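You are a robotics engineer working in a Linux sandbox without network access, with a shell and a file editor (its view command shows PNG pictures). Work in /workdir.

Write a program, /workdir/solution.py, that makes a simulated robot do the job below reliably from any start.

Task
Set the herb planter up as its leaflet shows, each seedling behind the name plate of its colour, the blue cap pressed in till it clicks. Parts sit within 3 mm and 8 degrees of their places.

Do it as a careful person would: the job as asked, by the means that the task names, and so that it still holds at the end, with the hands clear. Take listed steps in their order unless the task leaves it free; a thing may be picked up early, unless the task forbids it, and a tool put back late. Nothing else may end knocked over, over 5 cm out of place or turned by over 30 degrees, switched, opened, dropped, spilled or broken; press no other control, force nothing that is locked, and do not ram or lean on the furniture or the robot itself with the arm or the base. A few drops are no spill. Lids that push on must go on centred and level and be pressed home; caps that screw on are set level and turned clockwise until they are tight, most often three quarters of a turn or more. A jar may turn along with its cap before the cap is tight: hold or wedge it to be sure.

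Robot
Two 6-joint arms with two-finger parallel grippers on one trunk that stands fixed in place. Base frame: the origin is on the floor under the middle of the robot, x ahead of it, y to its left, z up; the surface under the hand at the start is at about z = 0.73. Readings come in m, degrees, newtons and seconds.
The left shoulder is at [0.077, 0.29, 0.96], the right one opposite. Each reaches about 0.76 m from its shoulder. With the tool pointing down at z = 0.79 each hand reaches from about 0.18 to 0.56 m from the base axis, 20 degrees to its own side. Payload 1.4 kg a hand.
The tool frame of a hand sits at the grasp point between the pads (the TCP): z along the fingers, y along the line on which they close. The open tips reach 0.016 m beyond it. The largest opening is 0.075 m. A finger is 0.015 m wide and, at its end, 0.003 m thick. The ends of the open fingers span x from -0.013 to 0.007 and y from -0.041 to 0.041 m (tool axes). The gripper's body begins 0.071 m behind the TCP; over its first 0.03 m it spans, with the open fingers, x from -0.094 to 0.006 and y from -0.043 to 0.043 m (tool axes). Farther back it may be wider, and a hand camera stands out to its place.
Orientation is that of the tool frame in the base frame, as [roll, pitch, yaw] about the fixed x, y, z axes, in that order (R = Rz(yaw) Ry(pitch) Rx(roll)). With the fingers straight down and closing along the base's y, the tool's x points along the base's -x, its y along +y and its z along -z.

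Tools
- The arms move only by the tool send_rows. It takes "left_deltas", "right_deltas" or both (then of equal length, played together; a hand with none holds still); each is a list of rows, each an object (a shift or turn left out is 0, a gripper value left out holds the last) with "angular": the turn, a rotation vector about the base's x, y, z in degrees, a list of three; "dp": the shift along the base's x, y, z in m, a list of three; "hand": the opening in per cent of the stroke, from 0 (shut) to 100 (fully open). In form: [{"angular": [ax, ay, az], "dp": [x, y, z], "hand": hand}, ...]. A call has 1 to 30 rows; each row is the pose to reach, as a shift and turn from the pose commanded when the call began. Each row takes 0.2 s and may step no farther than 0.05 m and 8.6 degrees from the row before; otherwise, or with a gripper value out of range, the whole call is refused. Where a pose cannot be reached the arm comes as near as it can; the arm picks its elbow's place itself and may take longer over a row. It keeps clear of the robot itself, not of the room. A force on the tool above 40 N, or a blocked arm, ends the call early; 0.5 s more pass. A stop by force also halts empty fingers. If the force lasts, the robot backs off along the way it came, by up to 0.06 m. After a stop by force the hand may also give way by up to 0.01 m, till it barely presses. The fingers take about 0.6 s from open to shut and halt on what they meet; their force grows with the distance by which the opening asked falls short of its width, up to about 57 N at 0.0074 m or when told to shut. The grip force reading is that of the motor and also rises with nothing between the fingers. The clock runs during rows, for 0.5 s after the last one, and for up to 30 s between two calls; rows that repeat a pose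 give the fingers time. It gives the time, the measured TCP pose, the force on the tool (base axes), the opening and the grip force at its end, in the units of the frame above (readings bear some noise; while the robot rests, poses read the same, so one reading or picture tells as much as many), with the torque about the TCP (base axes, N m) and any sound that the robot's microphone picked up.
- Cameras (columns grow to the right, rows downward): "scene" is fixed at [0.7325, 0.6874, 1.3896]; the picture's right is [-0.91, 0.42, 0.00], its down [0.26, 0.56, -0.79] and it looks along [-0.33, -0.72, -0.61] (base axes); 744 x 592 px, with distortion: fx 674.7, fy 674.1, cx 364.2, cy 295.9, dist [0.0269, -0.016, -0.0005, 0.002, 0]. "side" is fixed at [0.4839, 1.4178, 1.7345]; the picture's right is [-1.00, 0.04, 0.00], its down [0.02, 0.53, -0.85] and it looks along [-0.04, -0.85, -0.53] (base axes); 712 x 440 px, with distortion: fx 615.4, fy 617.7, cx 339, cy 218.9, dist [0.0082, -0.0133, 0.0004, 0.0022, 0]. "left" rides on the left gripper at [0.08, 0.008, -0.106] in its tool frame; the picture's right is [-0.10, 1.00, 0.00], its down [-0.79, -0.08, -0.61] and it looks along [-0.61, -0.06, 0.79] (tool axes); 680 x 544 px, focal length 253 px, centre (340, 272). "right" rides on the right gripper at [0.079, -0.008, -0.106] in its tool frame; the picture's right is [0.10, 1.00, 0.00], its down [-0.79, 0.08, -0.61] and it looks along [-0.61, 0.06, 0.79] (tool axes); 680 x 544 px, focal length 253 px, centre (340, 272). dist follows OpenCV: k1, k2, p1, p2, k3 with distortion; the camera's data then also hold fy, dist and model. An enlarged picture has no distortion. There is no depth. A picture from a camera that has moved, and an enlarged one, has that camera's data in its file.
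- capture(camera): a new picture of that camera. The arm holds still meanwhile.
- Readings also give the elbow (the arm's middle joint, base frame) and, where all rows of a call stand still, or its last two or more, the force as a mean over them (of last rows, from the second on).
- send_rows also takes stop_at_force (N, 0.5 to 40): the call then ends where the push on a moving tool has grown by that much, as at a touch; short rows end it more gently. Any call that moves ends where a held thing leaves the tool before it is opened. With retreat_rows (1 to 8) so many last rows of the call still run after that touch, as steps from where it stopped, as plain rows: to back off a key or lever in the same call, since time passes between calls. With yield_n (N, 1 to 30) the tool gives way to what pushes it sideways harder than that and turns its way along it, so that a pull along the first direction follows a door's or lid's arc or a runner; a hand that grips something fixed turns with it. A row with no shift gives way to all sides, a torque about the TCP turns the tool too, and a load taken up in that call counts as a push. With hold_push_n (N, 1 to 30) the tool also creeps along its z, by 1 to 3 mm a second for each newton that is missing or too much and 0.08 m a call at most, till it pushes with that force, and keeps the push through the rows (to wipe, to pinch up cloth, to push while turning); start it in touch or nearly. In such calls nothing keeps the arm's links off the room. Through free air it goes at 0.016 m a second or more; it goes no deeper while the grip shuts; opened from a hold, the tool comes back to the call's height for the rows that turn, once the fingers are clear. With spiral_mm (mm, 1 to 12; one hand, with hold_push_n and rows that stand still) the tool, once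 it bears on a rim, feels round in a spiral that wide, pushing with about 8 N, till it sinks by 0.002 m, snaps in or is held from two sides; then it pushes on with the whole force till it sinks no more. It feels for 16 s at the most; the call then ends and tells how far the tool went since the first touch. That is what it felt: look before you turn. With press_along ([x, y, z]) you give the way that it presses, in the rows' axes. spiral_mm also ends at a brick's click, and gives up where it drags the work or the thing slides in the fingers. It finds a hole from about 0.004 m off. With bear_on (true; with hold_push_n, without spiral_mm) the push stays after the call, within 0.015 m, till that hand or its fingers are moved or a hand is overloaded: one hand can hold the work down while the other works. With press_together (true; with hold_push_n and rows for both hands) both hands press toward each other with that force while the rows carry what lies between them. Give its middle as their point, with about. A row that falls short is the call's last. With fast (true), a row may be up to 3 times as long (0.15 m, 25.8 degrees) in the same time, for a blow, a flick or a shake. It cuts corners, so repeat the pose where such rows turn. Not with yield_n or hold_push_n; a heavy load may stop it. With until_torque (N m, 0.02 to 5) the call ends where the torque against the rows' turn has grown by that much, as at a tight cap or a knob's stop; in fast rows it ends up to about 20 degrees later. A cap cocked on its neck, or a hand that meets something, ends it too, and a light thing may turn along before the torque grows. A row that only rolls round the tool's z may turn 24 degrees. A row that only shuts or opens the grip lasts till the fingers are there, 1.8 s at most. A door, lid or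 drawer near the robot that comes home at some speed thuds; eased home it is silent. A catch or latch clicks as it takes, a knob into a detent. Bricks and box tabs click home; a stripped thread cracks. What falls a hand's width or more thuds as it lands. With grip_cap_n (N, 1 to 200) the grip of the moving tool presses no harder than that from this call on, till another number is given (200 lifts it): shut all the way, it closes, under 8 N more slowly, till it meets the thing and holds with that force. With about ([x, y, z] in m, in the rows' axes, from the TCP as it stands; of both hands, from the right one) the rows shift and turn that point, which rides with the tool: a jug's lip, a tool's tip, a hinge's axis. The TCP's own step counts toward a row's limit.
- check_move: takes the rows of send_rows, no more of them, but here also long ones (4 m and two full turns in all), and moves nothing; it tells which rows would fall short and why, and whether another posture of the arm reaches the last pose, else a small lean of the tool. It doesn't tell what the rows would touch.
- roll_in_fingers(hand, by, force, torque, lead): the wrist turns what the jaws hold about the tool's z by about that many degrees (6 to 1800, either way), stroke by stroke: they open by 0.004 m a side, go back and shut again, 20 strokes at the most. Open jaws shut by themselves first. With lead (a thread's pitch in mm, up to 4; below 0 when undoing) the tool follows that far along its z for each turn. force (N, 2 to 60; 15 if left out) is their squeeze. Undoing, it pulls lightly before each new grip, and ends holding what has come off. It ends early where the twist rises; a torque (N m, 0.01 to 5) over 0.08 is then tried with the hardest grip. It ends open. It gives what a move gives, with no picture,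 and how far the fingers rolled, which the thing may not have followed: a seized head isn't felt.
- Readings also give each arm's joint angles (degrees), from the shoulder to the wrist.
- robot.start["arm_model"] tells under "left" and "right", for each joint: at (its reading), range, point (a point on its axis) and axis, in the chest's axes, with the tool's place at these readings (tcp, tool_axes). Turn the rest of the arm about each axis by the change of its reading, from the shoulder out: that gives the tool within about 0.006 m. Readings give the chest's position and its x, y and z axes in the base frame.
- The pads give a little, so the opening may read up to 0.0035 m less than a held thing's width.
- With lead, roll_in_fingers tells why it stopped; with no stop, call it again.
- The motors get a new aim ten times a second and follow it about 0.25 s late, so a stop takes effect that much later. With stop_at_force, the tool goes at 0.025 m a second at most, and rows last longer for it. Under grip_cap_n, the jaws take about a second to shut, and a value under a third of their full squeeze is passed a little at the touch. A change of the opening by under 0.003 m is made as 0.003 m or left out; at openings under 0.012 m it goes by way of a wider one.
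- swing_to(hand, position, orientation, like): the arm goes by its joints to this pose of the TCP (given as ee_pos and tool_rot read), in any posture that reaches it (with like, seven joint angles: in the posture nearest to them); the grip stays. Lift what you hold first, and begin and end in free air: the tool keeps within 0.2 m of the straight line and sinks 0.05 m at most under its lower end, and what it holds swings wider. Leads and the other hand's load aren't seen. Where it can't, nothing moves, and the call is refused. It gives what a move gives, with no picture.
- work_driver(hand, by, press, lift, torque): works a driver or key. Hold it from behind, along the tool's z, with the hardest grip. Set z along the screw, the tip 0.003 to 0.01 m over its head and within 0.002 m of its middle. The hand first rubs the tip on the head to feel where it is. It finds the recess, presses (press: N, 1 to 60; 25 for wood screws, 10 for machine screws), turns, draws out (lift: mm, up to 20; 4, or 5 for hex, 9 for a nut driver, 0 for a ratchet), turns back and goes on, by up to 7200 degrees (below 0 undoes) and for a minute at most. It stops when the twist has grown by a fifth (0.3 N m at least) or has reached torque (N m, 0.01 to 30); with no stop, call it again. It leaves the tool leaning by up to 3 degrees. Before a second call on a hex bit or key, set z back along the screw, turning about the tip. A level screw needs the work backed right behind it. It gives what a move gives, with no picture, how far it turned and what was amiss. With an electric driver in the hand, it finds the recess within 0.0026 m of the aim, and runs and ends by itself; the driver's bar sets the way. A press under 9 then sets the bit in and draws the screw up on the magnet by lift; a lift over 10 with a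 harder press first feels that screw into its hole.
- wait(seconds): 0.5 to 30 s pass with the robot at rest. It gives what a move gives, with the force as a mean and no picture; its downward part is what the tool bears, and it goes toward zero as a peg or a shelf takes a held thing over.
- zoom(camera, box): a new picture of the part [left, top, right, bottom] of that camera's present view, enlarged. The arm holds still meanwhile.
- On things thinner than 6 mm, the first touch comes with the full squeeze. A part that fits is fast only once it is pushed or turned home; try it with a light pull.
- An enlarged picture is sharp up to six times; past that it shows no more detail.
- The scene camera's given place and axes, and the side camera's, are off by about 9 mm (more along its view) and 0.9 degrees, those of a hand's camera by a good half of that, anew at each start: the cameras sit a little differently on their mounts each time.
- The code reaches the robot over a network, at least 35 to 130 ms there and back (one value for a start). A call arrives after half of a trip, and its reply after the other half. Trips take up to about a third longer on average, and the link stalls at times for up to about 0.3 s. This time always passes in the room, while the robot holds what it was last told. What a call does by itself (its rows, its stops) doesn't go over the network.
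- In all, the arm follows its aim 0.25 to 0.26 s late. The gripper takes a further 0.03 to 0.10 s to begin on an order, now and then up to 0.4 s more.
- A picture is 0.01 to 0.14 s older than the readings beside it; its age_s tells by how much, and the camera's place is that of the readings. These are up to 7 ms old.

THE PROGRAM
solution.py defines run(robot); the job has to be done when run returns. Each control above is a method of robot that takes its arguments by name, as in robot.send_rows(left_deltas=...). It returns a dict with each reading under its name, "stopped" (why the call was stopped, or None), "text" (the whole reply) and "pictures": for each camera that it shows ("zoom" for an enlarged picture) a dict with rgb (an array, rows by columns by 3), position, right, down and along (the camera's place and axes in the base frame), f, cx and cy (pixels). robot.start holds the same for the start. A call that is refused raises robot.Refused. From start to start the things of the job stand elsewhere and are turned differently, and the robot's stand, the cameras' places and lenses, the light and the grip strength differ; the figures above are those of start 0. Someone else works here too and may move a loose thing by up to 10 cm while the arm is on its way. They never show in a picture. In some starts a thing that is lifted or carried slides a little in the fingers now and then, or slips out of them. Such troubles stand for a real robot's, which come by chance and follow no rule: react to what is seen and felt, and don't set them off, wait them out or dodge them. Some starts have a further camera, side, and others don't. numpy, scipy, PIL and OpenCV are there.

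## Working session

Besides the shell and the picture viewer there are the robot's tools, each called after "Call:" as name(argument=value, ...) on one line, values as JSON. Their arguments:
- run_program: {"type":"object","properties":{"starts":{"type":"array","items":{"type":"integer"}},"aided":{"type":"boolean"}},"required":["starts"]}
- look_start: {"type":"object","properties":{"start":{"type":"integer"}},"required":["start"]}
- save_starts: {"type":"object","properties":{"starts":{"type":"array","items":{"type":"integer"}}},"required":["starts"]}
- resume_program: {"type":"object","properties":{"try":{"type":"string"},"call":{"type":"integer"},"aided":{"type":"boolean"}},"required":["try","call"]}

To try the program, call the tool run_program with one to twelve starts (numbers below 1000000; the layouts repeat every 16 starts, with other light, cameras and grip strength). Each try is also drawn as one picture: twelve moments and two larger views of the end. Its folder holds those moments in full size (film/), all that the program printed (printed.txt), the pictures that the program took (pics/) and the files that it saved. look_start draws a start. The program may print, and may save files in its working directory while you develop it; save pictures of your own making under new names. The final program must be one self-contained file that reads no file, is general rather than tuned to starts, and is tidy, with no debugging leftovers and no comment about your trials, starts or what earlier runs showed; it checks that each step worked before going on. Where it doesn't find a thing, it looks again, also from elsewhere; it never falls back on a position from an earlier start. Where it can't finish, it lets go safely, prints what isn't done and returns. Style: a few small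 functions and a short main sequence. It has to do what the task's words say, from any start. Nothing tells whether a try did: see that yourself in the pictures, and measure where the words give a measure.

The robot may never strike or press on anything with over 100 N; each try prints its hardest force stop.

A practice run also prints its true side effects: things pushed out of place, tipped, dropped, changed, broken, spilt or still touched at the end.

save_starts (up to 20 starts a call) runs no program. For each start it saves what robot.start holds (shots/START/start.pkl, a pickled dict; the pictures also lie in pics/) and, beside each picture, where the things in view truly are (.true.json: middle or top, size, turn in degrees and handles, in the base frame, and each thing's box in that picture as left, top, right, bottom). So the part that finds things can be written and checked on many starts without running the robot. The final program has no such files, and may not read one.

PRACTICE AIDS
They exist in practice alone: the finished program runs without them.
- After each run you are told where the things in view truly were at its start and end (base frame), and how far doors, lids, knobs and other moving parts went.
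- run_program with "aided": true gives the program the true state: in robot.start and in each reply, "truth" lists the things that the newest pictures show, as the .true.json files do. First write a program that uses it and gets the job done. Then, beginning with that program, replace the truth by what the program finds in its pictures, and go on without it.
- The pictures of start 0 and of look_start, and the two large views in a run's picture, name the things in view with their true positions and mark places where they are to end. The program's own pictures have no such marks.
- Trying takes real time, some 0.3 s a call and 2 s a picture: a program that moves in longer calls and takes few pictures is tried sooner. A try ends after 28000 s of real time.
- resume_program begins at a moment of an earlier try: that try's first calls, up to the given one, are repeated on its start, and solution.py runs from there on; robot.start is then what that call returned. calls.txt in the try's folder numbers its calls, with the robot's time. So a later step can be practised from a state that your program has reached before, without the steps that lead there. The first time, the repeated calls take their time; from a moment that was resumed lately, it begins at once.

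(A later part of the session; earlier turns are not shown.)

```bash
cd /workdir; cat tmp/lg.sh; ls runs | tail -12; cut -c1-190 runs/033_start157/log.txt | sed -n 1,140p
```

```text
#!/bin/bash
# usage: lg.sh run [from-pattern] [lines]
grep -v " find \|--- call\|refind\|moving\|register" /workdir/runs/$1/log.txt | sed -n "/${2:-.}/,\$p" | cut -c1-${4:-170} | head -${3:-50}
030_start143
030_start147
030_start149
031_start143
032_start143
033_start143
033_start147
033_start149
033_start152
033_start157
033_start165
034_start149
[0 14s] moving [ 0.4  0.5  0.   0.1 -0.1  0.1]
[0 23s] find trough 1 1.43 1.43@462,-18
[0 27s] find lid 1 1.08 1.08@564,-132
[0 29s] find rack 1 0.98 0.48@327,-444 0.35@312,-456 0.36@239,-369 0.98@402,105
[0 30s] find cap 1 0.99 0.99@226,-118
[0 31s] find dipstick 1 0.87 0.87@253,-29 0.26@178,-379 0.54@311,-211 0.39@210,-80 0.19@178,-381 0.67@285,-166 0.40@179,-70 0.35@348,-231
[0 31s] find dipstick block 1 1.05 1.05@253,-28
[0 32s] find cup 1 1 1.05 1.05@679,128
[0 37s] find cup 2 4 1.04 1.04@597,230
[0 39s] find cup 3 4 0.99 0.99@746,23
[0 40s] find basil seedling 4 1.04 1.04@315,-212
[0 42s] find chives seedling 4 1.04 1.04@366,-188
[0 43s] find thyme seedling 4 1.04 1.04@316,-131
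[0 43s] find basil plate 4 0.97 0.97@364,40
[0 43s] find chives plate 4 1.01 1.01@473,144
[0 44s] find thyme plate 4 1.02 1.02@419,91
[1 45s] --- call 17 basil plate
[1 46s] basil plate left final width 4 depth 10 [-39.7 393.2 -12.9 174.3  -9.6 -76.8] [-27.1 490.3 -10.9 172.3  -9.2 -65.1]
[1 57s] moving [ 1.1  0.1 -0.5  0.  -0.4  0.6]
[2 59s] pick 2 1.03 [ 1.6 11.5 47.4  0.3 -1.   0. ] [ 2.1  0.  -5.4  3.5 -1.  -4.6]
[2 63s] moving [ 0.4 -0.3  0.1  0.1 -0.2 -0.1]
[3 65s] pick 2 0.99 [ 1.1  0.8 -1.8  0.3 -0.  -0.2] [ 2.1  0.4 -5.9  3.6 -1.3 -4.6]
[3 68s] held 3.00 0.77 [-0.  -0.3 -0.  -0.4  0.   0.7]
[3 73s] moving [ 1.1 -0.2  0.1 -0.1 -0.3  0. ]
[3 82s] refind basil plate 0.89 0.87 [-0.6  0.   0.2 -0.   1.6 -0.1]
[4 83s] hover [-1.9 -4.1 21.  -1.2 -1.1  0.2] 1.05 [94. 93. 92. 91. 68.] [-1.1 -0.2 -0.1 -0.2 -1.7  0. ]
[5 93s] hover [ 1.2 -0.9 -0.   0.1  0.2  0.4] 1.01 [103.  99.  82.  75.  90.] [-1.4 -0.1  0.3 -0.2 -1.6 -0.3]
[5 96s] moving [-0.4  0.5 -0.7  0.   0.   0. ]
[6 102s] hover [-0.7  0.8 -0.   0.1  0.4  0. ] 1.01 [103.  97.  88.  71.  82.] [-1.3 -0.2  0.2 -0.3 -1.4 -0.2]
[6 104s] slid down -1 [19.1 -0.3  5.9]
[6 106s] slid on [20.1 -0.4  4.2] [-23.4  -0.4  11.2]
[6 108s] slid on [21.  -0.8  4.1] [-22.4  -0.7  11.2]
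[6 109s] slid on [23.4 -0.7  4.7] [-20.2  -0.7  11.1]
[6 110s] slid in [23.5 -0.7 -0.2] [-20.1  -0.3   5.1]
[6 112s] lower 0.00 [-0.3 -0.8  0.1 -0.   0.   0.1]
[7 119s] placed [102. 102. 101.  95. 101.] [ 0.1 -0.  -0.1 -0.1 -0.3  0.1]
[7 119s] --- call 68 thyme plate
[7 119s] thyme plate right final width 4 depth 10 [ 46.9 521.3 -18.6 162.4   2.3   7.2] [ 38.2 438.4 -16.6 162.5  -0.6  -1.9]
[7 125s] moving [-0.6 -0.5 -0.7 -0.2  0.1 -0. ]
[8 128s] pick 2 0.98 [ 7.5  1.2 40.  -0.4 -0.6  1.2] [ 0.4  2.2 -5.2  0.4 -0.9 -4.5]
[8 130s] moving [ 1.1  0.9 -0.3  0.2 -0.2  0.3]
[9 133s] pick 2 0.99 [ 1.1 -3.   0.6 -0.5 -0.1 -0.2] [ 0.3  3.1 -4.5  0.7 -0.7 -4.5]
[9 135s] moving [-0.4 -0.1 -1.3 -0.1 -0.1  0.2]
[10 137s] pick 2 1.00 [-0.3 -0.6 -2.3 -0.2  0.2 -0.3] [ 0.2  3.6 -5.1  0.8 -0.8 -4.5]
[10 140s] held 3.00 0.97 [-0.   0.1 -0.  -0.4  0.  -0.2]
[11 152s] hover [-7.4  2.2 18.1  0.1  1.3 -0.4] 1.09 [106.  95. 101.  84.  86.] [ 0.1  0.   0.4 -0.1  0.5 -0.3]
[12 161s] hover [ 0.2 -0.3  3.4 -0.1 -0.4 -0.6] 1.08 [106. 104. 102.  95.  88.] [-0.1  0.1  0.1 -0.1  0.2  0.3]
[12 163s] slid down 1 [19.7 -0.8  8.8]
[12 166s] slid sway [21.2 -0.2  9. ]
[13 173s] hover [ 0.5  0.1 11.3 -0.1 -0.5  0.1] 1.08 [105. 106. 104.  66.  86.] [-0.2  0.2 -0.1 -0.2  0.1  0. ]
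[14 181s] hover [-2.1 -0.6  0.1 -0.7  0.8  0.1] 1.11 [106. 104. 103.  70.  82.] [-0.1  0.3  0.3 -0.1  0.2 -0.2]
[15 189s] hover [-0.3  0.2 -1.1  0.2  0.   0. ] 1.10 [103. 104. 100.  89.  84.] [-0.3  0.3  0.5 -0.2  0.3 -0.1]
[15 191s] slid down 1 [18.   0.3  5.3]
[15 193s] slid on [21.8  0.7  3.6] [-21.7   0.6  10. ]
[15 194s] slid on [21.9  0.2  3.9] [-21.6   0.1  10.4]
[15 195s] slid on [22.3  1.6  4.2] [-21.3   1.4  10.8]
[15 197s] slid in [22.   0.7  0.2] [-21.7   0.6   5.7]
[15 199s] lower 0.00 [ 0.3 -0.1 -0.1 -0.5 -0.2 -0.2]
[15 204s] moving [-0.3 -0.4  0.1 -0.1  0.1  0. ]
[16 213s] placed [101. 107. 106.  94.  96.] [-0.2  0.2 -0.1  0.6  0.1 -0. ]
[16 213s] --- call 142 chives plate
[16 213s] chives plate left final width 4 depth 10 [-17.2 453.3 -17.5 175.5   0.  -54. ] [-31.  478.6 -15.5 175.5   0.  -69.4]
[16 220s] moving [ 0.5  0.3 -0.3  0.2 -0.1  0.2]
[17 222s] pick 2 0.95 [ 0.2  5.  48.7  0.7 -1.  -0.6] [ 1.5  3.2 -3.4  3.6 -0.9 -5.4]
[17 224s] moving [ 0.   0.2 -1.   0.   0.   0.3]
[18 226s] pick 2 0.94 [ 0.2 -0.9 -1.1  0.1  0.   0.1] [ 1.4  3.9 -4.   3.6 -1.1 -5.4]
[18 229s] held 3.00 0.88 [ 0.  -0.5  0.  -0.3 -0.  -0.9]
[18 235s] moving [ 1.   0.3  0.9  0.1 -0.3  0.5]
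[18 238s] moving [ 0.4 -0.3 -0.3  0.  -0.2  0.1]
[19 245s] hover [ 4.4  5.  17.6  0.   0.2 -0.4] 1.05 [ 98.  99. 100.  35.  81.] [-0.4 -0.6 -0.4  0.   0.1 -0.7]
[20 254s] hover [ 0.4 -1.   1.6 -0.1  0.3 -0.3] 1.07 [100.  99. 102.  86.  81.] [-0.3 -0.7 -0.4 -0.   0.5 -0.6]
[21 262s] hover [-0.8  3.1 -2.5  0.4  0.1 -0.1] 1.08 [104. 104.  99.  40.  82.] [-0.3 -0.7 -0.5 -0.1  0.  -0.6]
[21 266s] moving [ 0.6 -0.7  0.   0.  -0.2  0.2]
[22 271s] hover [ 0.7 -2.7  2.4 -0.4 -0.3 -0. ] 1.10 [102. 104.  99.  49.  85.] [-0.2 -0.7 -0.7 -0.1  0.1 -0.4]
[22 275s] moving [ 0.3  0.1 -0.2  0.1 -0.1  0.1]
[23 280s] hover [-0.6  0.3 -0.   0.1  0.2  0.1] 1.08 [102. 102. 100.  78.  92.] [-0.2 -0.7 -0.6 -0.   0.4 -0.5]
[23 282s] slid down -1 [19.4  0.2  4.5]
[23 284s] slid on [20.5 -0.5  4. ] [-23.   -0.4  10.7]
[23 286s] slid on [21.  -0.6  4.1] [-22.4  -0.5  10.8]
[23 287s] slid on [24.2 -0.5  5.4] [-19.4  -0.5  11.8]
[23 289s] slid in [23.4 -0.4  0.9] [-20.2  -0.    6.3]
[23 290s] lower 0.00 [-0.7 -0.5  0.3 -0.4  0.1  0.1]
[24 298s] placed [ 97. 105.  75.  82. 102.] [ 0.3 -0.1 -0.5  0.1 -0.4 -0.2]
[24 298s] --- call 212 lid
[24 304s] lid right rest width 58 depth 7 [ 14.5 523.7 -32.6 157.   -7.  -15.5] [ 35.3 491.   22.2 176.6  26.1  83.5]
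[24 313s] moving [ 0.4 -0.3 -1.2 -0.1  0.1  0.1]
[24 315s] refind lid 0.23 0.27 [-2.  -0.1 -0.   0.  -0.   0. ]
[24 316s] moving [ 0.7  0.4  0.2  0.  -0.2  0. ]
[24 322s] refind lid 0.25 0.26 [-4.9  0.  -0.  -0.   0.   0. ]
[25 322s] pick 5 0.28 [ 1.5 -6.4 46.8 -0.4  0.1 -0.2] [ 0.5 -2.  -3.  -0.3 -0.8 -3.7]
[25 322s] TROUBLE the lid is not where it was
[25 329s] moving [ 0.5  0.2  0.5  0.  -0.1  0.1]
[25 331s] moving [-0.2  0.4 -0.4  0.1 -0.1  0.2]
[25 335s] refind lid 0.40 0.60 [-11.3  -0.1  -0.    0.   -0.    0. ]
[26 336s] --- call 237 lid
[26 337s] lid right final width 22 depth 7 [  19.5  524.9  -40.5  180.6    1.1 -102. ] [ 27.1 502.5  14.3 180.6   1.1  76.4]
[26 342s] moving [-0.8  0.  -1.2 -0.1  0.1  0.1]
[26 345s] refind lid 0.62 0.63 [-0.1  0.1  0.  -0.  -0.   0. ]
[27 345s] pick 2 0.63 [-0.1 -4.6 39.3 -0.   2.1 -0.1] [ 0.3 -0.8 -4.   0.2 -1.4 -4. ]
[27 350s] refind lid 0.61 0.61 [-0.1  0.1 -0.   0.  -0.  -0. ]
[28 350s] pick 2 0.61 [ 1.7  0.5  4.4 -0.5 -0.9 -0.1] [ 0.4 -1.7 -3.5  0.1 -1.1 -3.9]
[28 354s] refind lid 0.43 0.62 [ 1.  -0.3 -0.   0.  -0.   0.1]
[29 354s] pick 2 0.62 [-1.8 -2.5  1.1  0.  -0.1  0.3] [ 0.4 -2.1 -3.4 -0.  -1.1 -3.8]
[29 358s] refind lid 0.61 0.62 [ 0.  0. -0.  0. -0. -0.]
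[30 358s] pick 2 0.61 [-1.  -1.   2.1  0.1 -0.2 -0.1] [ 0.5 -2.4 -2.6 -0.1 -1.  -3.7]
[30 362s] held 17.40 0.34 [-0.1  0.2 -0.   1.2 -0.   1.7]
[30 373s] moving [ 0.   0.2 -0.4  0.   0.   0. ]
[30 376s] refind lid 0.38 0.63 [-3.9 -1.1  2.8 -1.9  0.6 -2.4]
[30 380s] refind lid 0.45 0.50 [ 1.5 -0.8 -2.9  0.9  0.8  0.4]
[31 381s] hover [ 6.   3.5 12.1  0.4  0.5  3.4] 1.19 [59. 70. 48. 43. 31.] [-3.4 -1.8  2.  -0.6  0.  -1. ]
[31 387s] refind lid 0.66 0.68 [ 1.  -0.6 -2.1  0.7  0.7  0.3]
[31 391s] refind lid 0.66 0.56 [ 0.5 -0.4 -0.8  0.2  0.3  0.1]
[32 391s] hover [-1.3 -0.6  7.4  0.2 -0.5 -1.2] 1.20 [ 63.  82.  59. 103.  59.] [-2.4 -2.2 -0.1  0.4  0.1 -0.5]
[32 397s] refind lid 0.68 0.72 [ 0.7 -0.4 -1.3  0.4  0.5  0.2]
[32 401s] refind lid 0.48 0.48 [-0.   0.1  0.1 -0.  -0.  -0. ]
[33 401s] hover [-2.3  0.3  0.1  0.   0.3  0.1] 1.19 [ 62.  83.  62. 100.  62.] [-2.4 -2.2 -0.2  0.5  0.2 -0.4]
[34 410s] hover [ 3.5 -0.4 -4.4 -0.  -0.7 -0.1] 1.24 [ 66.  85.  62. 104.  63.] [-2.3 -2.3 -0.2  0.4  0.2 -0.4]
[34 416s] refind lid 0.70 0.72 [ 0.4 -0.2 -0.8  0.2  0.5  0.1]
[34 420s] refind lid 0.62 0.62 [ 0.  0. -0.  0. -0.  0.]
[35 420s] hover [ 0.5  0.2  1.1  0.  -0.1 -0.1] 1.20 [ 64.  83.  60. 103.  64.] [-2.4 -2.3 -0.1  0.4  0.2 -0.3]
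[35 423s] press 4 {} [-1.4 -0.   0.3 -0.3  0.3 -0. ] [-3.3, -2.3, 1.0] 
[35 423s] lower 0.00 [ 1.   0.8  0.3  0.5  0.  -0. ]
[35 430s] refind lid 0.64 0.64 [-0.1  0.1 -0.  -0.   0.   0. ]
[36 430s] placed [65. 81. 62. 99. 59.] [-1.7  0.5  0.2  0.1 -0.  -0.1]
[36 430s] --- call 303 cap
[36 431s] cap right final width 27 depth 6 [ 48.9 279.4 -34.  179.9   1.2 -36.7] [ 30.4 454.1  30.4 179.9   1.3   4.9]
[36 436s] moving [ 0.6  1.1 -0.2  0.3 -0.1  0.1]
[37 439s] pick 2 0.94 [-1.9  1.2 52.  -1.2 -0.  -0.2] [ 0.7  1.6 -3.1  0.2 -1.  -3.6]
[37 442s] moving [ 0.5  0.1 -0.6  0.1 -0.1  0.1]
[38 444s] pick 2 1.02 [-0.2 -0.5 -1.2 -0.2 -0.1  0. ] [ 0.7  1.8 -2.9  0.2 -1.  -3.8]
[38 447s] held 25.50 1.03 [-0.1  0.5 -0.   0.1  0.  -0.1]
[38 455s] moving [ 0.   0.3 -0.2  0.1  0.   0.1]
[38 461s] refind lid 0.49 0.50 [ 0.1 -0.   0.1  0.  -0.  -0. ]
[39 461s] hover [ 0.5 -2.7 19.6 -0.4  0.6 -0.3] 0.50 [101. 102. 102.  nan 102.] [-0.3  0.5  0.2 -0.1  0.2 -0.1]
[39 465s] moving [ 0.4 -0.2 -0.2  0.   0.   0. ]
[39 471s] refind lid 0.55 0.55 [ 0.2  0.1 -0.1 -0.  -0.  -0.1]
[40 471s] hover [ 0.1  1.1 -0.5  0.   0.3 -0.2] 0.54 [104. 104.  96.  nan 100.] [-0.4  0.4  0.2 -0.6  0.3 -0.1]
[40 475s] moving [ 0.   0.3 -0.4  0.1  0.   0. ]
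[40 481s] refind lid 0.55 0.54 [ 0.1 -0.1 -0.   0.   0.   0. ]
[41 482s] hover [ 0.6 -1.1 -1.9 -0.3 -0.   0.1] 0.54 [104. 100.  95.  nan 104.] [-0.4  0.4  0.2 -0.5  0.3 -0.1]
```

```bash
cd /workdir; cat > tmp/stat.py <<'E'
import re,glob,collections,numpy as np,sys
D=collections.defaultdict(list)
for f in sorted(glob.glob('/workdir/runs/0*/log.txt')):
    run=f.split('/')[-2]
    if int(run[:3])<int(sys.argv[1]): continue
    part=None
    for l in open(f):
        l=re.sub(r'^\[\d+ \d+s\] ','',l)
        m=re.match(r'--- call \d+ (.*)',l)
        if m: part=m.group(1).split()[-1] if not m.group(1).startswith('cup') else 'cup'; first=True
        m=re.match(r'pick \d+ ([\d.]+)',l)
        if m: D['pick',part].append((float(m.group(1)),run))
        m=re.match(r'held [\d.]+ ([\d.]+)',l)
        if m: D['held',part].append((float(m.group(1)),run))
        m=re.match(r'hover \[.*?\] ([\d.]+|None) \[(.*?)\]',l)
        if m:
            if m.group(1)!='None': D['holder',part].append((float(m.group(1)),run))
            v=sorted(float(x) for x in m.group(2).split() if x!='nan'); 
            if v: D['hovheld',part].append((np.mean(v[-3:])/100,run))
        m=re.match(r'placed \[(.*?)\]',l)
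        if m:
            v=sorted(float(x) for x in m.group(1).split() if x!='nan'); 
            if v: D['placed',part].append((np.mean(v[-3:])/100,run))
for k in sorted(D):
    v=sorted(D[k]); print(k,len(v),'med %.2f'%v[len(v)//2][0],' '.join(f'{a:.2f}@{r[1:3]}/{r[9:]}' for a,r in v[:9]))
E
python3 tmp/stat.py 20
```

```text
('held', 'cap') 32 med 0.99 0.49@28/130 0.52@24/106 0.65@24/102 0.71@24/97 0.77@24/102 0.83@24/111 0.92@24/108 0.95@24/110 0.95@30/138
('held', 'cup') 85 med 0.79 0.28@24/111 0.30@21/11 0.32@33/157 0.35@24/110 0.44@22/13 0.46@24/102 0.46@24/111 0.46@24/96 0.49@28/130
('held', 'dipstick') 31 med 0.76 0.20@24/98 0.30@22/13 0.31@24/103 0.37@24/100 0.47@24/106 0.52@28/130 0.55@28/144 0.61@28/134 0.65@21/11
('held', 'lid') 42 med 1.01 0.23@33/152 0.34@33/157 0.47@30/147 0.68@24/105 0.76@24/103 0.79@28/134 0.81@33/165 0.83@22/13 0.85@25/112
('held', 'plate') 161 med 0.94 0.58@24/103 0.68@26/131 0.71@28/130 0.73@25/113 0.74@24/99 0.74@26/115 0.75@22/8 0.76@25/121 0.76@26/115
('held', 'seedling') 55 med 1.02 0.37@24/100 0.59@24/105 0.59@33/149 0.65@24/97 0.77@24/111 0.80@28/144 0.81@25/112 0.88@30/138 0.89@24/106
('holder', 'cap') 121 med 1.05 0.37@33/157 0.50@33/157 0.54@33/157 0.54@33/157 0.55@33/157 1.00@33/152 1.00@33/152 1.00@33/157 1.01@30/138
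('holder', 'cup') 227 med 1.04 0.27@33/157 0.31@33/157 0.82@21/11 0.82@21/11 0.85@22/8 0.85@24/105 0.86@22/13 0.86@24/106 0.87@24/97
('holder', 'dipstick') 87 med 1.05 0.68@21/11 0.69@21/11 0.69@21/11 0.80@22/13 0.85@33/165 0.88@33/149 0.88@33/165 0.90@33/149 0.92@33/149
('holder', 'lid') 137 med 1.06 0.88@33/152 0.91@33/152 0.93@20/11 0.95@24/103 0.96@20/11 0.97@20/11 0.99@24/103 0.99@30/147 1.00@24/96
('holder', 'plate') 965 med 1.10 0.77@24/105 0.77@24/105 0.77@24/105 0.77@24/105 0.78@24/105 0.78@24/105 0.79@24/105 0.79@24/105 0.79@24/105
('holder', 'seedling') 154 med 0.91 0.17@30/147 0.19@30/149 0.68@30/138 0.79@22/13 0.81@21/11 0.82@24/96 0.83@21/11 0.83@21/11 0.83@22/8
('hovheld', 'cap') 121 med 1.02 0.75@24/102 0.83@24/108 0.94@33/152 0.96@22/13 0.96@30/147 0.97@33/143 0.97@33/157 0.97@33/157 0.97@33/157
('hovheld', 'cup') 227 med 0.88 0.35@33/157 0.57@24/98 0.59@28/130 0.60@28/130 0.61@24/111 0.63@28/130 0.64@24/111 0.65@24/111 0.65@24/111
('hovheld', 'dipstick') 87 med 0.86 0.50@22/13 0.60@24/96 0.61@24/111 0.61@24/111 0.63@24/96 0.65@24/111 0.72@33/149 0.74@33/149 0.76@33/165
('hovheld', 'lid') 137 med 1.04 0.57@30/147 0.59@33/157 0.72@30/147 0.77@30/147 0.78@33/152 0.80@30/147 0.80@33/152 0.82@33/157 0.83@33/157
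('hovheld', 'plate') 965 med 0.98 0.71@26/131 0.75@22/5 0.78@22/5 0.78@22/5 0.80@22/8 0.81@33/165 0.81@22/8 0.82@33/165 0.83@22/8
('hovheld', 'seedling') 154 med 1.01 0.74@21/11 0.75@28/144 0.77@30/138 0.79@22/13 0.79@30/138 0.79@22/13 0.79@24/96 0.79@28/144 0.80@22/13
('pick', 'cap') 35 med 0.99 0.89@30/147 0.89@30/147 0.90@28/130 0.92@33/143 0.94@33/157 0.95@28/134 0.95@33/143 0.96@28/144 0.96@30/143
('pick', 'cup') 100 med 0.93 0.81@28/130 0.83@28/130 0.86@33/165 0.87@28/134 0.88@30/143 0.88@33/152 0.88@33/165 0.89@28/130 0.89@28/144
('pick', 'dipstick') 39 med 0.94 0.89@30/143 0.90@25/112 0.91@25/112 0.91@28/130 0.91@30/143 0.92@28/134 0.92@28/141 0.92@30/138 0.92@33/165
('pick', 'lid') 50 med 1.03 0.28@33/157 0.61@33/157 0.61@33/157 0.62@33/157 0.63@33/157 0.88@28/130 0.92@28/134 0.93@28/144 0.94@30/143
('pick', 'plate') 254 med 0.99 0.26@28/141 0.74@26/126 0.76@33/143 0.78@26/126 0.78@33/147 0.80@29/143 0.82@28/143 0.85@28/143 0.85@28/143
('pick', 'seedling') 173 med 1.02 0.28@28/147 0.33@28/147 0.33@28/147 0.33@28/147 0.34@28/147 0.40@28/147 0.40@28/147 0.41@28/147 0.43@28/147
('placed', 'cap') 32 med 1.02 0.96@28/130 0.97@24/98 0.98@24/102 0.98@24/103 0.99@24/106 0.99@28/134 0.99@30/143 1.00@24/99 1.00@28/144
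('placed', 'cup') 85 med 0.93 0.75@21/11 0.77@33/152 0.83@24/96 0.83@28/144 0.84@24/100 0.84@33/152 0.84@24/102 0.84@24/98 0.84@33/157
('placed', 'dipstick') 29 med 0.95 0.81@24/111 0.83@30/143 0.84@24/96 0.87@24/102 0.87@25/112 0.89@21/11 0.90@24/100 0.90@24/105 0.91@24/108
('placed', 'lid') 42 med 1.04 0.35@30/147 0.78@20/11 0.82@33/157 0.93@24/98 0.93@22/8 0.93@24/100 0.99@24/105 0.99@24/106 0.99@28/134
('placed', 'plate') 152 med 1.02 0.67@28/143 0.70@24/98 0.71@24/110 0.71@24/99 0.74@24/99 0.75@24/106 0.76@28/143 0.78@24/97 0.78@24/97
('placed', 'seedling') 57 med 0.90 0.69@33/165 0.74@24/108 0.77@21/11 0.77@33/149 0.78@24/96 0.79@22/8 0.80@24/103 0.81@24/106 0.83@24/105
```

```bash
cd /workdir; tmp/lg.sh 033_start152 "\] lid " 30 150; echo; tmp/lg.sh 030_start147 "\] lid " 24 150; grep -h "lost\|\] seat " runs/03[0-4]*/log.txt | sed 's/^\[[^]]*\]//' | sort | uniq -c | sort -k2 | head -50
```

```text
[23 276s] lid left final width 22 depth 7 [-15.4 546.1 -40.1 159.7 -10.  -22.7] [-42.5 502.1  14.7 163.9 -16.9 -41. ]
[24 286s] pick 2 1.06 [ 2.3 -5.1 48.5  0.2  0.  -1. ] [-0.1 -8.9  1.5 -2.2  0.2  0.9]
[25 290s] pick 2 1.03 [-2.2  0.4 -1.8  0.2  0.4  0.1] [-0.1 -9.   1.6 -2.4  0.1  0.9]
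[26 293s] pick 2 1.05 [-2.4  0.7 -1.6  0.2  0.4 -0.2] [-0.1 -8.6  1.3 -2.3  0.2  0.9]
[27 296s] pick 2 1.03 [ 2.1  0.2  2.1 -0.  -0.4  0.2] [-0.1 -8.7  1.7 -2.3  0.2  0.9]
[27 299s] held 20.10 0.23 [-0.1  0.1 -0.  -0.8 -0.   1.7]
[28 315s] hover [ 3.8 -1.6 14.9 -0.5 -0.5  1.2] 1.08 [104. 106. 104.  90. 104.] [-2.3 -0.  -1.1  0.3 -0.4 -0.1]
[28 323s] realign [86. 82. 75.]
[29 325s] hover [-0.5  1.3  5.2  0.6  0.4 -0.1] 0.91 [105. 106.  19.  23.  21.] [-2.1 -0.  -1.4  0.2 -0.4 -0.2]
[30 335s] hover [-0.1 -0.4  1.9  0.5 -0.4  0.1] 0.88 [104. 103.  20.  25.  33.] [-2.2 -0.  -1.3  0.2 -0.4 -0.2]
[30 338s] press 4 {} [ 0.3 -0.6 -0.1  0.5 -0.4  0.1] [0.7, -2.0, 10.2] 
[30 338s] lower 0.00 [-0.9 -0.1 -0.6 -0.4 -0.5  0.1]
[31 348s] placed [107. 104. 106.  94. 107.] [-0.1  0.2 -0.5 -0.1  0.1 -0.2]
[31 348s] cap right final width 27 depth 6 [ 11.  279.  -38.8 182.5   0.8 -45.8] [ 18.  471.2  24.6 182.6   0.7   3.2]
[32 356s] pick 2 0.97 [ 1.7  5.8 44.   0.7 -0.9 -0.3] [ 0.4 -9.5  0.4 -3.2 -0.7 -2.7]
[33 360s] pick 2 0.99 [ 1.4  1.3  0.1 -0.6 -0.3  0.6] [  0.6 -10.1   0.4  -3.3  -0.5  -2.8]
[33 363s] held 25.40 1.00 [ 0.3 -0.3  0.2 -0.2  0.1 -0.1]
[34 378s] hover [ 2.6  0.7 16.2 -0.4 -0.3  0.1] 1.02 [ 99. 100.  90.  nan  95.] [ 0.4 -0.3  0.  -0.   0.1 -0.1]
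[35 387s] hover [-1.3 -0.1  3.9 -0.1 -0.1 -0.5] 1.00 [ 98. 100.  95.  nan  98.] [ 0.3 -0.2  0.1  0.2 -0.1 -0.1]
[36 396s] hover [-0.3 -0.5 -1.6  0.3 -0.3 -0.2] 1.00 [89. 97. 90. nan 94.] [ 0.3 -0.2  0.1  0.3 -0.5 -0.1]
[36 399s] press 4 {} [-0.1 -0.1  0.1  0.4 -0.4  0. ] [2.1, 0.6, 7.4] 
[36 401s] press 14 {} [-0.2 -0.5 -1.7  0.4 -0.4  0. ] [5.6, 2.1, 16.4] heard: snap
[36 401s] lower 0.00 [-0.8 -0.3 -1.7  0.  -0.6 -0.1]
[37 409s] placed [ 91. 100. 103. 102.  98.] [ 0.1  0.   0.1  0.2 -0.2 -0. ]
[37 409s] dipstick right final width 16 depth 7 [ 24.  306.9  16.4 182.7   0.6   3.3] [ 17.6 442.3  28.9 182.9   0.3 -51. ]
[38 414s] pick 2 0.93 [-1.   0.3 50.5 -0.2 -0.6 -0.3] [ 0.7 -9.3  0.5 -3.1 -0.4 -2.4]
[39 418s] pick 2 0.98 [ 0.5  1.2  1.3  0.1 -0.   0.3] [ 1.  -9.3  0.8 -3.1 -0.4 -2.4]
[39 422s] held 14.60 0.93 [-0.1  1.9 -0.1  0.6  0.1 -0.2]
[40 433s] hover [-3.6 -0.7 17.4  0.1  0.5 -0.1] 1.04 [105. 106. 101. 102.  90.] [-0.3  2.   0.1  0.6  0.2 -0.2]
[41 443s] hover [ 0.5 -0.4  1.1 -0.2 -0.  -0.1] 1.05 [104. 107. 106. 104.  85.] [-0.3  2.   0.1  0.6  0.2 -0.2]

[23 247s] lid left rest width 22 depth 7 [-16.8 478.3 -34.4 167.7 -23.4 -58. ] [-21.5 525.3  20.4 157.7   8.   21.6]
[24 256s] pick 2 1.08 [-1.   1.7 54.8 -1.3  0.5 -0.2] [ 1.2 -3.   0.4 -1.4  2.8  0.6]
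[25 260s] pick 2 1.05 [-0.5 -0.5 -1.5  0.2 -0.3  0.1] [ 1.1 -3.5  0.6 -1.4  2.6  0.5]
[25 263s] held 20.30 1.01 [-0.2 -0.7 -0.1  0.6 -0.2  0.3]
[26 275s] hover [ 0.5  0.4 19.2 -0.1  0.3  1.6] 1.16 [109. 109.  99.  95. 106.] [ 0.3 -1.7 -0.7 -0.2 -0.3 -0.3]
[27 287s] hover [-0.3 -1.5 -1.2 -0.1  0.2 -0.7] 1.11 [107. 103. 103.  97. 108.] [ 0.3 -1.7 -0.6 -0.2 -0.2 -0.3]
[27 289s] lower 0.00 [-0.6 -0.4  1.   0.2  0.3 -0.2]
[28 296s] placed [108. 106. 103. 103. 108.] [ 0.1 -0.5 -0.   0.  -0.  -0.2]
[28 304s] lid left final width 58 depth 7 [-47.7 512.3  10.1 182.2 -38.2 -92.6] [-19.3 548.3 -40.7 148.8  14.6  24. ]
[29 313s] pick 2 1.08 [-3.1 -0.9 46.2 -0.7 -0.   0.3] [ 0.8 -1.1 -3.7 -1.   2.1  0.2]
[30 317s] pick 2 1.08 [-0.4  1.8 -0.2  0.3  0.6  0.1] [ 0.9 -1.4 -3.9 -1.   2.1  0.3]
[30 321s] held 57.40 1.08 [ 0.5  2.   0.4  0.4 -1.3  0.7]
[30 325s]   ! None left hand out of reach, approached as far as the arm can: row 4 (row 4: joint 4 at its end (1 is at the shoulder); short by 0.025 m
[30 325s] TROUBLE the arm did not get where it was sent
[32 349s] hover [ 1.2  4.7 14.7 -0.8 -0.6 -1.1] 1.15 [108. 102. 106. 108. 108.] [ 0.3  2.1  1.1  0.3 -1.3  0.8]
[33 358s] hover [-0.5 -0.4 -0.5 -0.3 -0.  -0.1] 1.19 [108. 103. 108. 107. 109.] [ 0.3  2.1  1.1  0.4 -1.2  0.7]
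[33 360s] lower 0.00 [ 0.4  0.5  0.7 -0.   0.1  0.5]
[34 368s] placed [106. 102. 107. 105. 109.] [-0.5 -0.1 -0.  -0.  -0.   0.2]
[34 376s] lid left final width 58 depth 7 [-21.3 376.3   8.  147.6  11.9  19.4] [-19.  547.8 -42.8 148.9  14.9  24.2]
[35 382s] pick 2 1.04 [-2.1 -0.  46.   0.   0.6  0.3] [ 0.7 -2.8  0.8 -1.   2.3  0.8]
[36 386s] pick 2 1.08 [-0.8  0.6  3.5  0.1 -0.4 -0.5] [ 0.8 -3.5  1.2 -1.2  2.   0.5]
[37 390s] pick 2 1.08 [-0.2  1.  -0.2 -0.2 -0.  -0.1] [ 0.8 -3.7  1.3 -1.2  2.   0.5]
[37 393s] held 57.80 1.06 [-0.1  0.9 -0.1  0.1  0.1  0.1]
[38 407s] hover [ 13.   16.8  -3.7   2.7 -13.4  -3.1] 0.17 [100. 102. 103.  92. 108.] [-1.8  0.7  1.   0.7 12.3  0.6]
      1  lost basil plate 0.34
      1  lost basil seedling 0.53
      1  lost cap 0.08
      1  lost chives seedling 0.09
      1  lost chives seedling 0.33
      1  lost cup 1 0.31
      1  lost cup 1 0.52
      1  lost cup 2 0.15
      1  lost cup 2 0.21
      1  lost dipstick 0.05
      1  lost lid 0.50
      1  lost lid 0.53
      1  lost thyme plate 0.55
      1  lost thyme plate 0.57
      1  lost thyme plate 0.58
      1  lost thyme seedling 0.50
      1  lost thyme seedling 0.54
      3  lost thyme seedling 0.55
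      2  lost thyme seedling 0.56
      1  lost thyme seedling 0.57
      1  lost thyme seedling 0.58
      1  lost trough 0.14
      1  lost trough 0.27
      1  seat cap 0.11
      1  seat cap 1.06
      1  seat chives seedling 0.00
      1  seat chives seedling 0.04
      2  seat chives seedling 0.06
      2  seat chives seedling 0.07
      3  seat chives seedling 0.08
      5  seat chives seedling 0.10
      1  seat chives seedling 0.11
      3  seat chives seedling 0.12
      3  seat chives seedling 0.13
      2  seat chives seedling 0.14
      1  seat chives seedling 0.15
      1  seat chives seedling 0.17
      2  seat chives seedling 0.22
     17  seat chives seedling nan
      1  seat cup 1 1.05
      1  seat cup 2 1.07
      1  seat cup 3 0.49
      2  seat cup 3 0.50
      2  seat cup 3 0.51
      2  seat cup 3 0.52
      2  seat cup 3 0.53
      2  seat cup 3 0.54
      2  seat cup 3 0.57
      1  seat cup 3 0.59
      3  seat cup 3 0.60
```

View /workdir/runs/033_start152/o029.jpg

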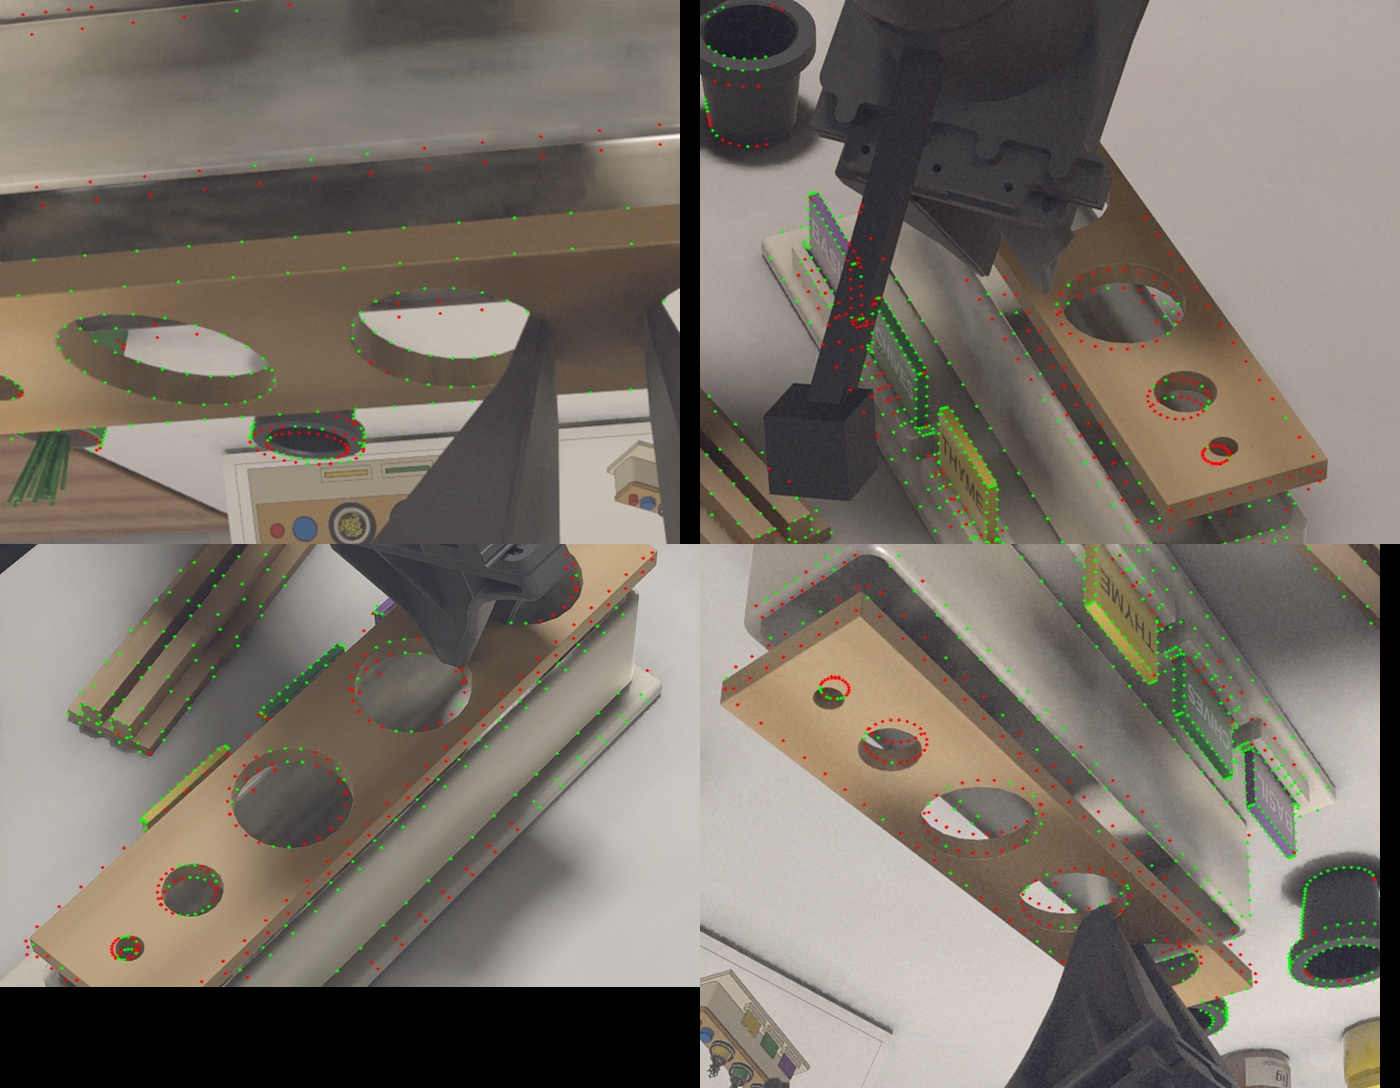

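```bash
cd /workdir; grep -n "^\[2[789] \|^\[30 " runs/033_start152/log.txt | cut -c1-200
```

```text
94:[27 296s] pick 2 1.03 [ 2.1  0.2  2.1 -0.  -0.4  0.2] [-0.1 -8.7  1.7 -2.3  0.2  0.9]
95:[27 299s] held 20.10 0.23 [-0.1  0.1 -0.  -0.8 -0.   1.7]
96:[27 304s] moving [-0.2  0.2  0.4  0.1 -0.2  0.1]
97:[27 307s] moving [ 1.3 -0.2  0.2 -0.2 -0.3  0.3]
98:[27 310s] refind lid 0.25 1.04 [-1.1 -0.2 -1.6  0.6  0.1 -2.7]
99:[28 315s] hover [ 3.8 -1.6 14.9 -0.5 -0.5  1.2] 1.08 [104. 106. 104.  90. 104.] [-2.3 -0.  -1.1  0.3 -0.4 -0.1]
100:[28 323s] realign [86. 82. 75.]
101:[28 324s] refind lid 0.49 0.47 [-0.6  0.4  0.5  0.1  0.4 -0.1]
102:[29 325s] hover [-0.5  1.3  5.2  0.6  0.4 -0.1] 0.91 [105. 106.  19.  23.  21.] [-2.1 -0.  -1.4  0.2 -0.4 -0.2]
103:[29 334s] refind lid 0.51 0.52 [-0.1  0.1  0.   0.   0.2  0. ]
104:[30 335s] hover [-0.1 -0.4  1.9  0.5 -0.4  0.1] 0.88 [104. 103.  20.  25.  33.] [-2.2 -0.  -1.3  0.2 -0.4 -0.2]
105:[30 338s] press 4 {} [ 0.3 -0.6 -0.1  0.5 -0.4  0.1] [0.7, -2.0, 10.2] 
106:[30 338s] lower 0.00 [-0.9 -0.1 -0.6 -0.4 -0.5  0.1]
107:[30 342s] moving [-0.4  0.3  0.1  0.1  0.  -0.1]
```

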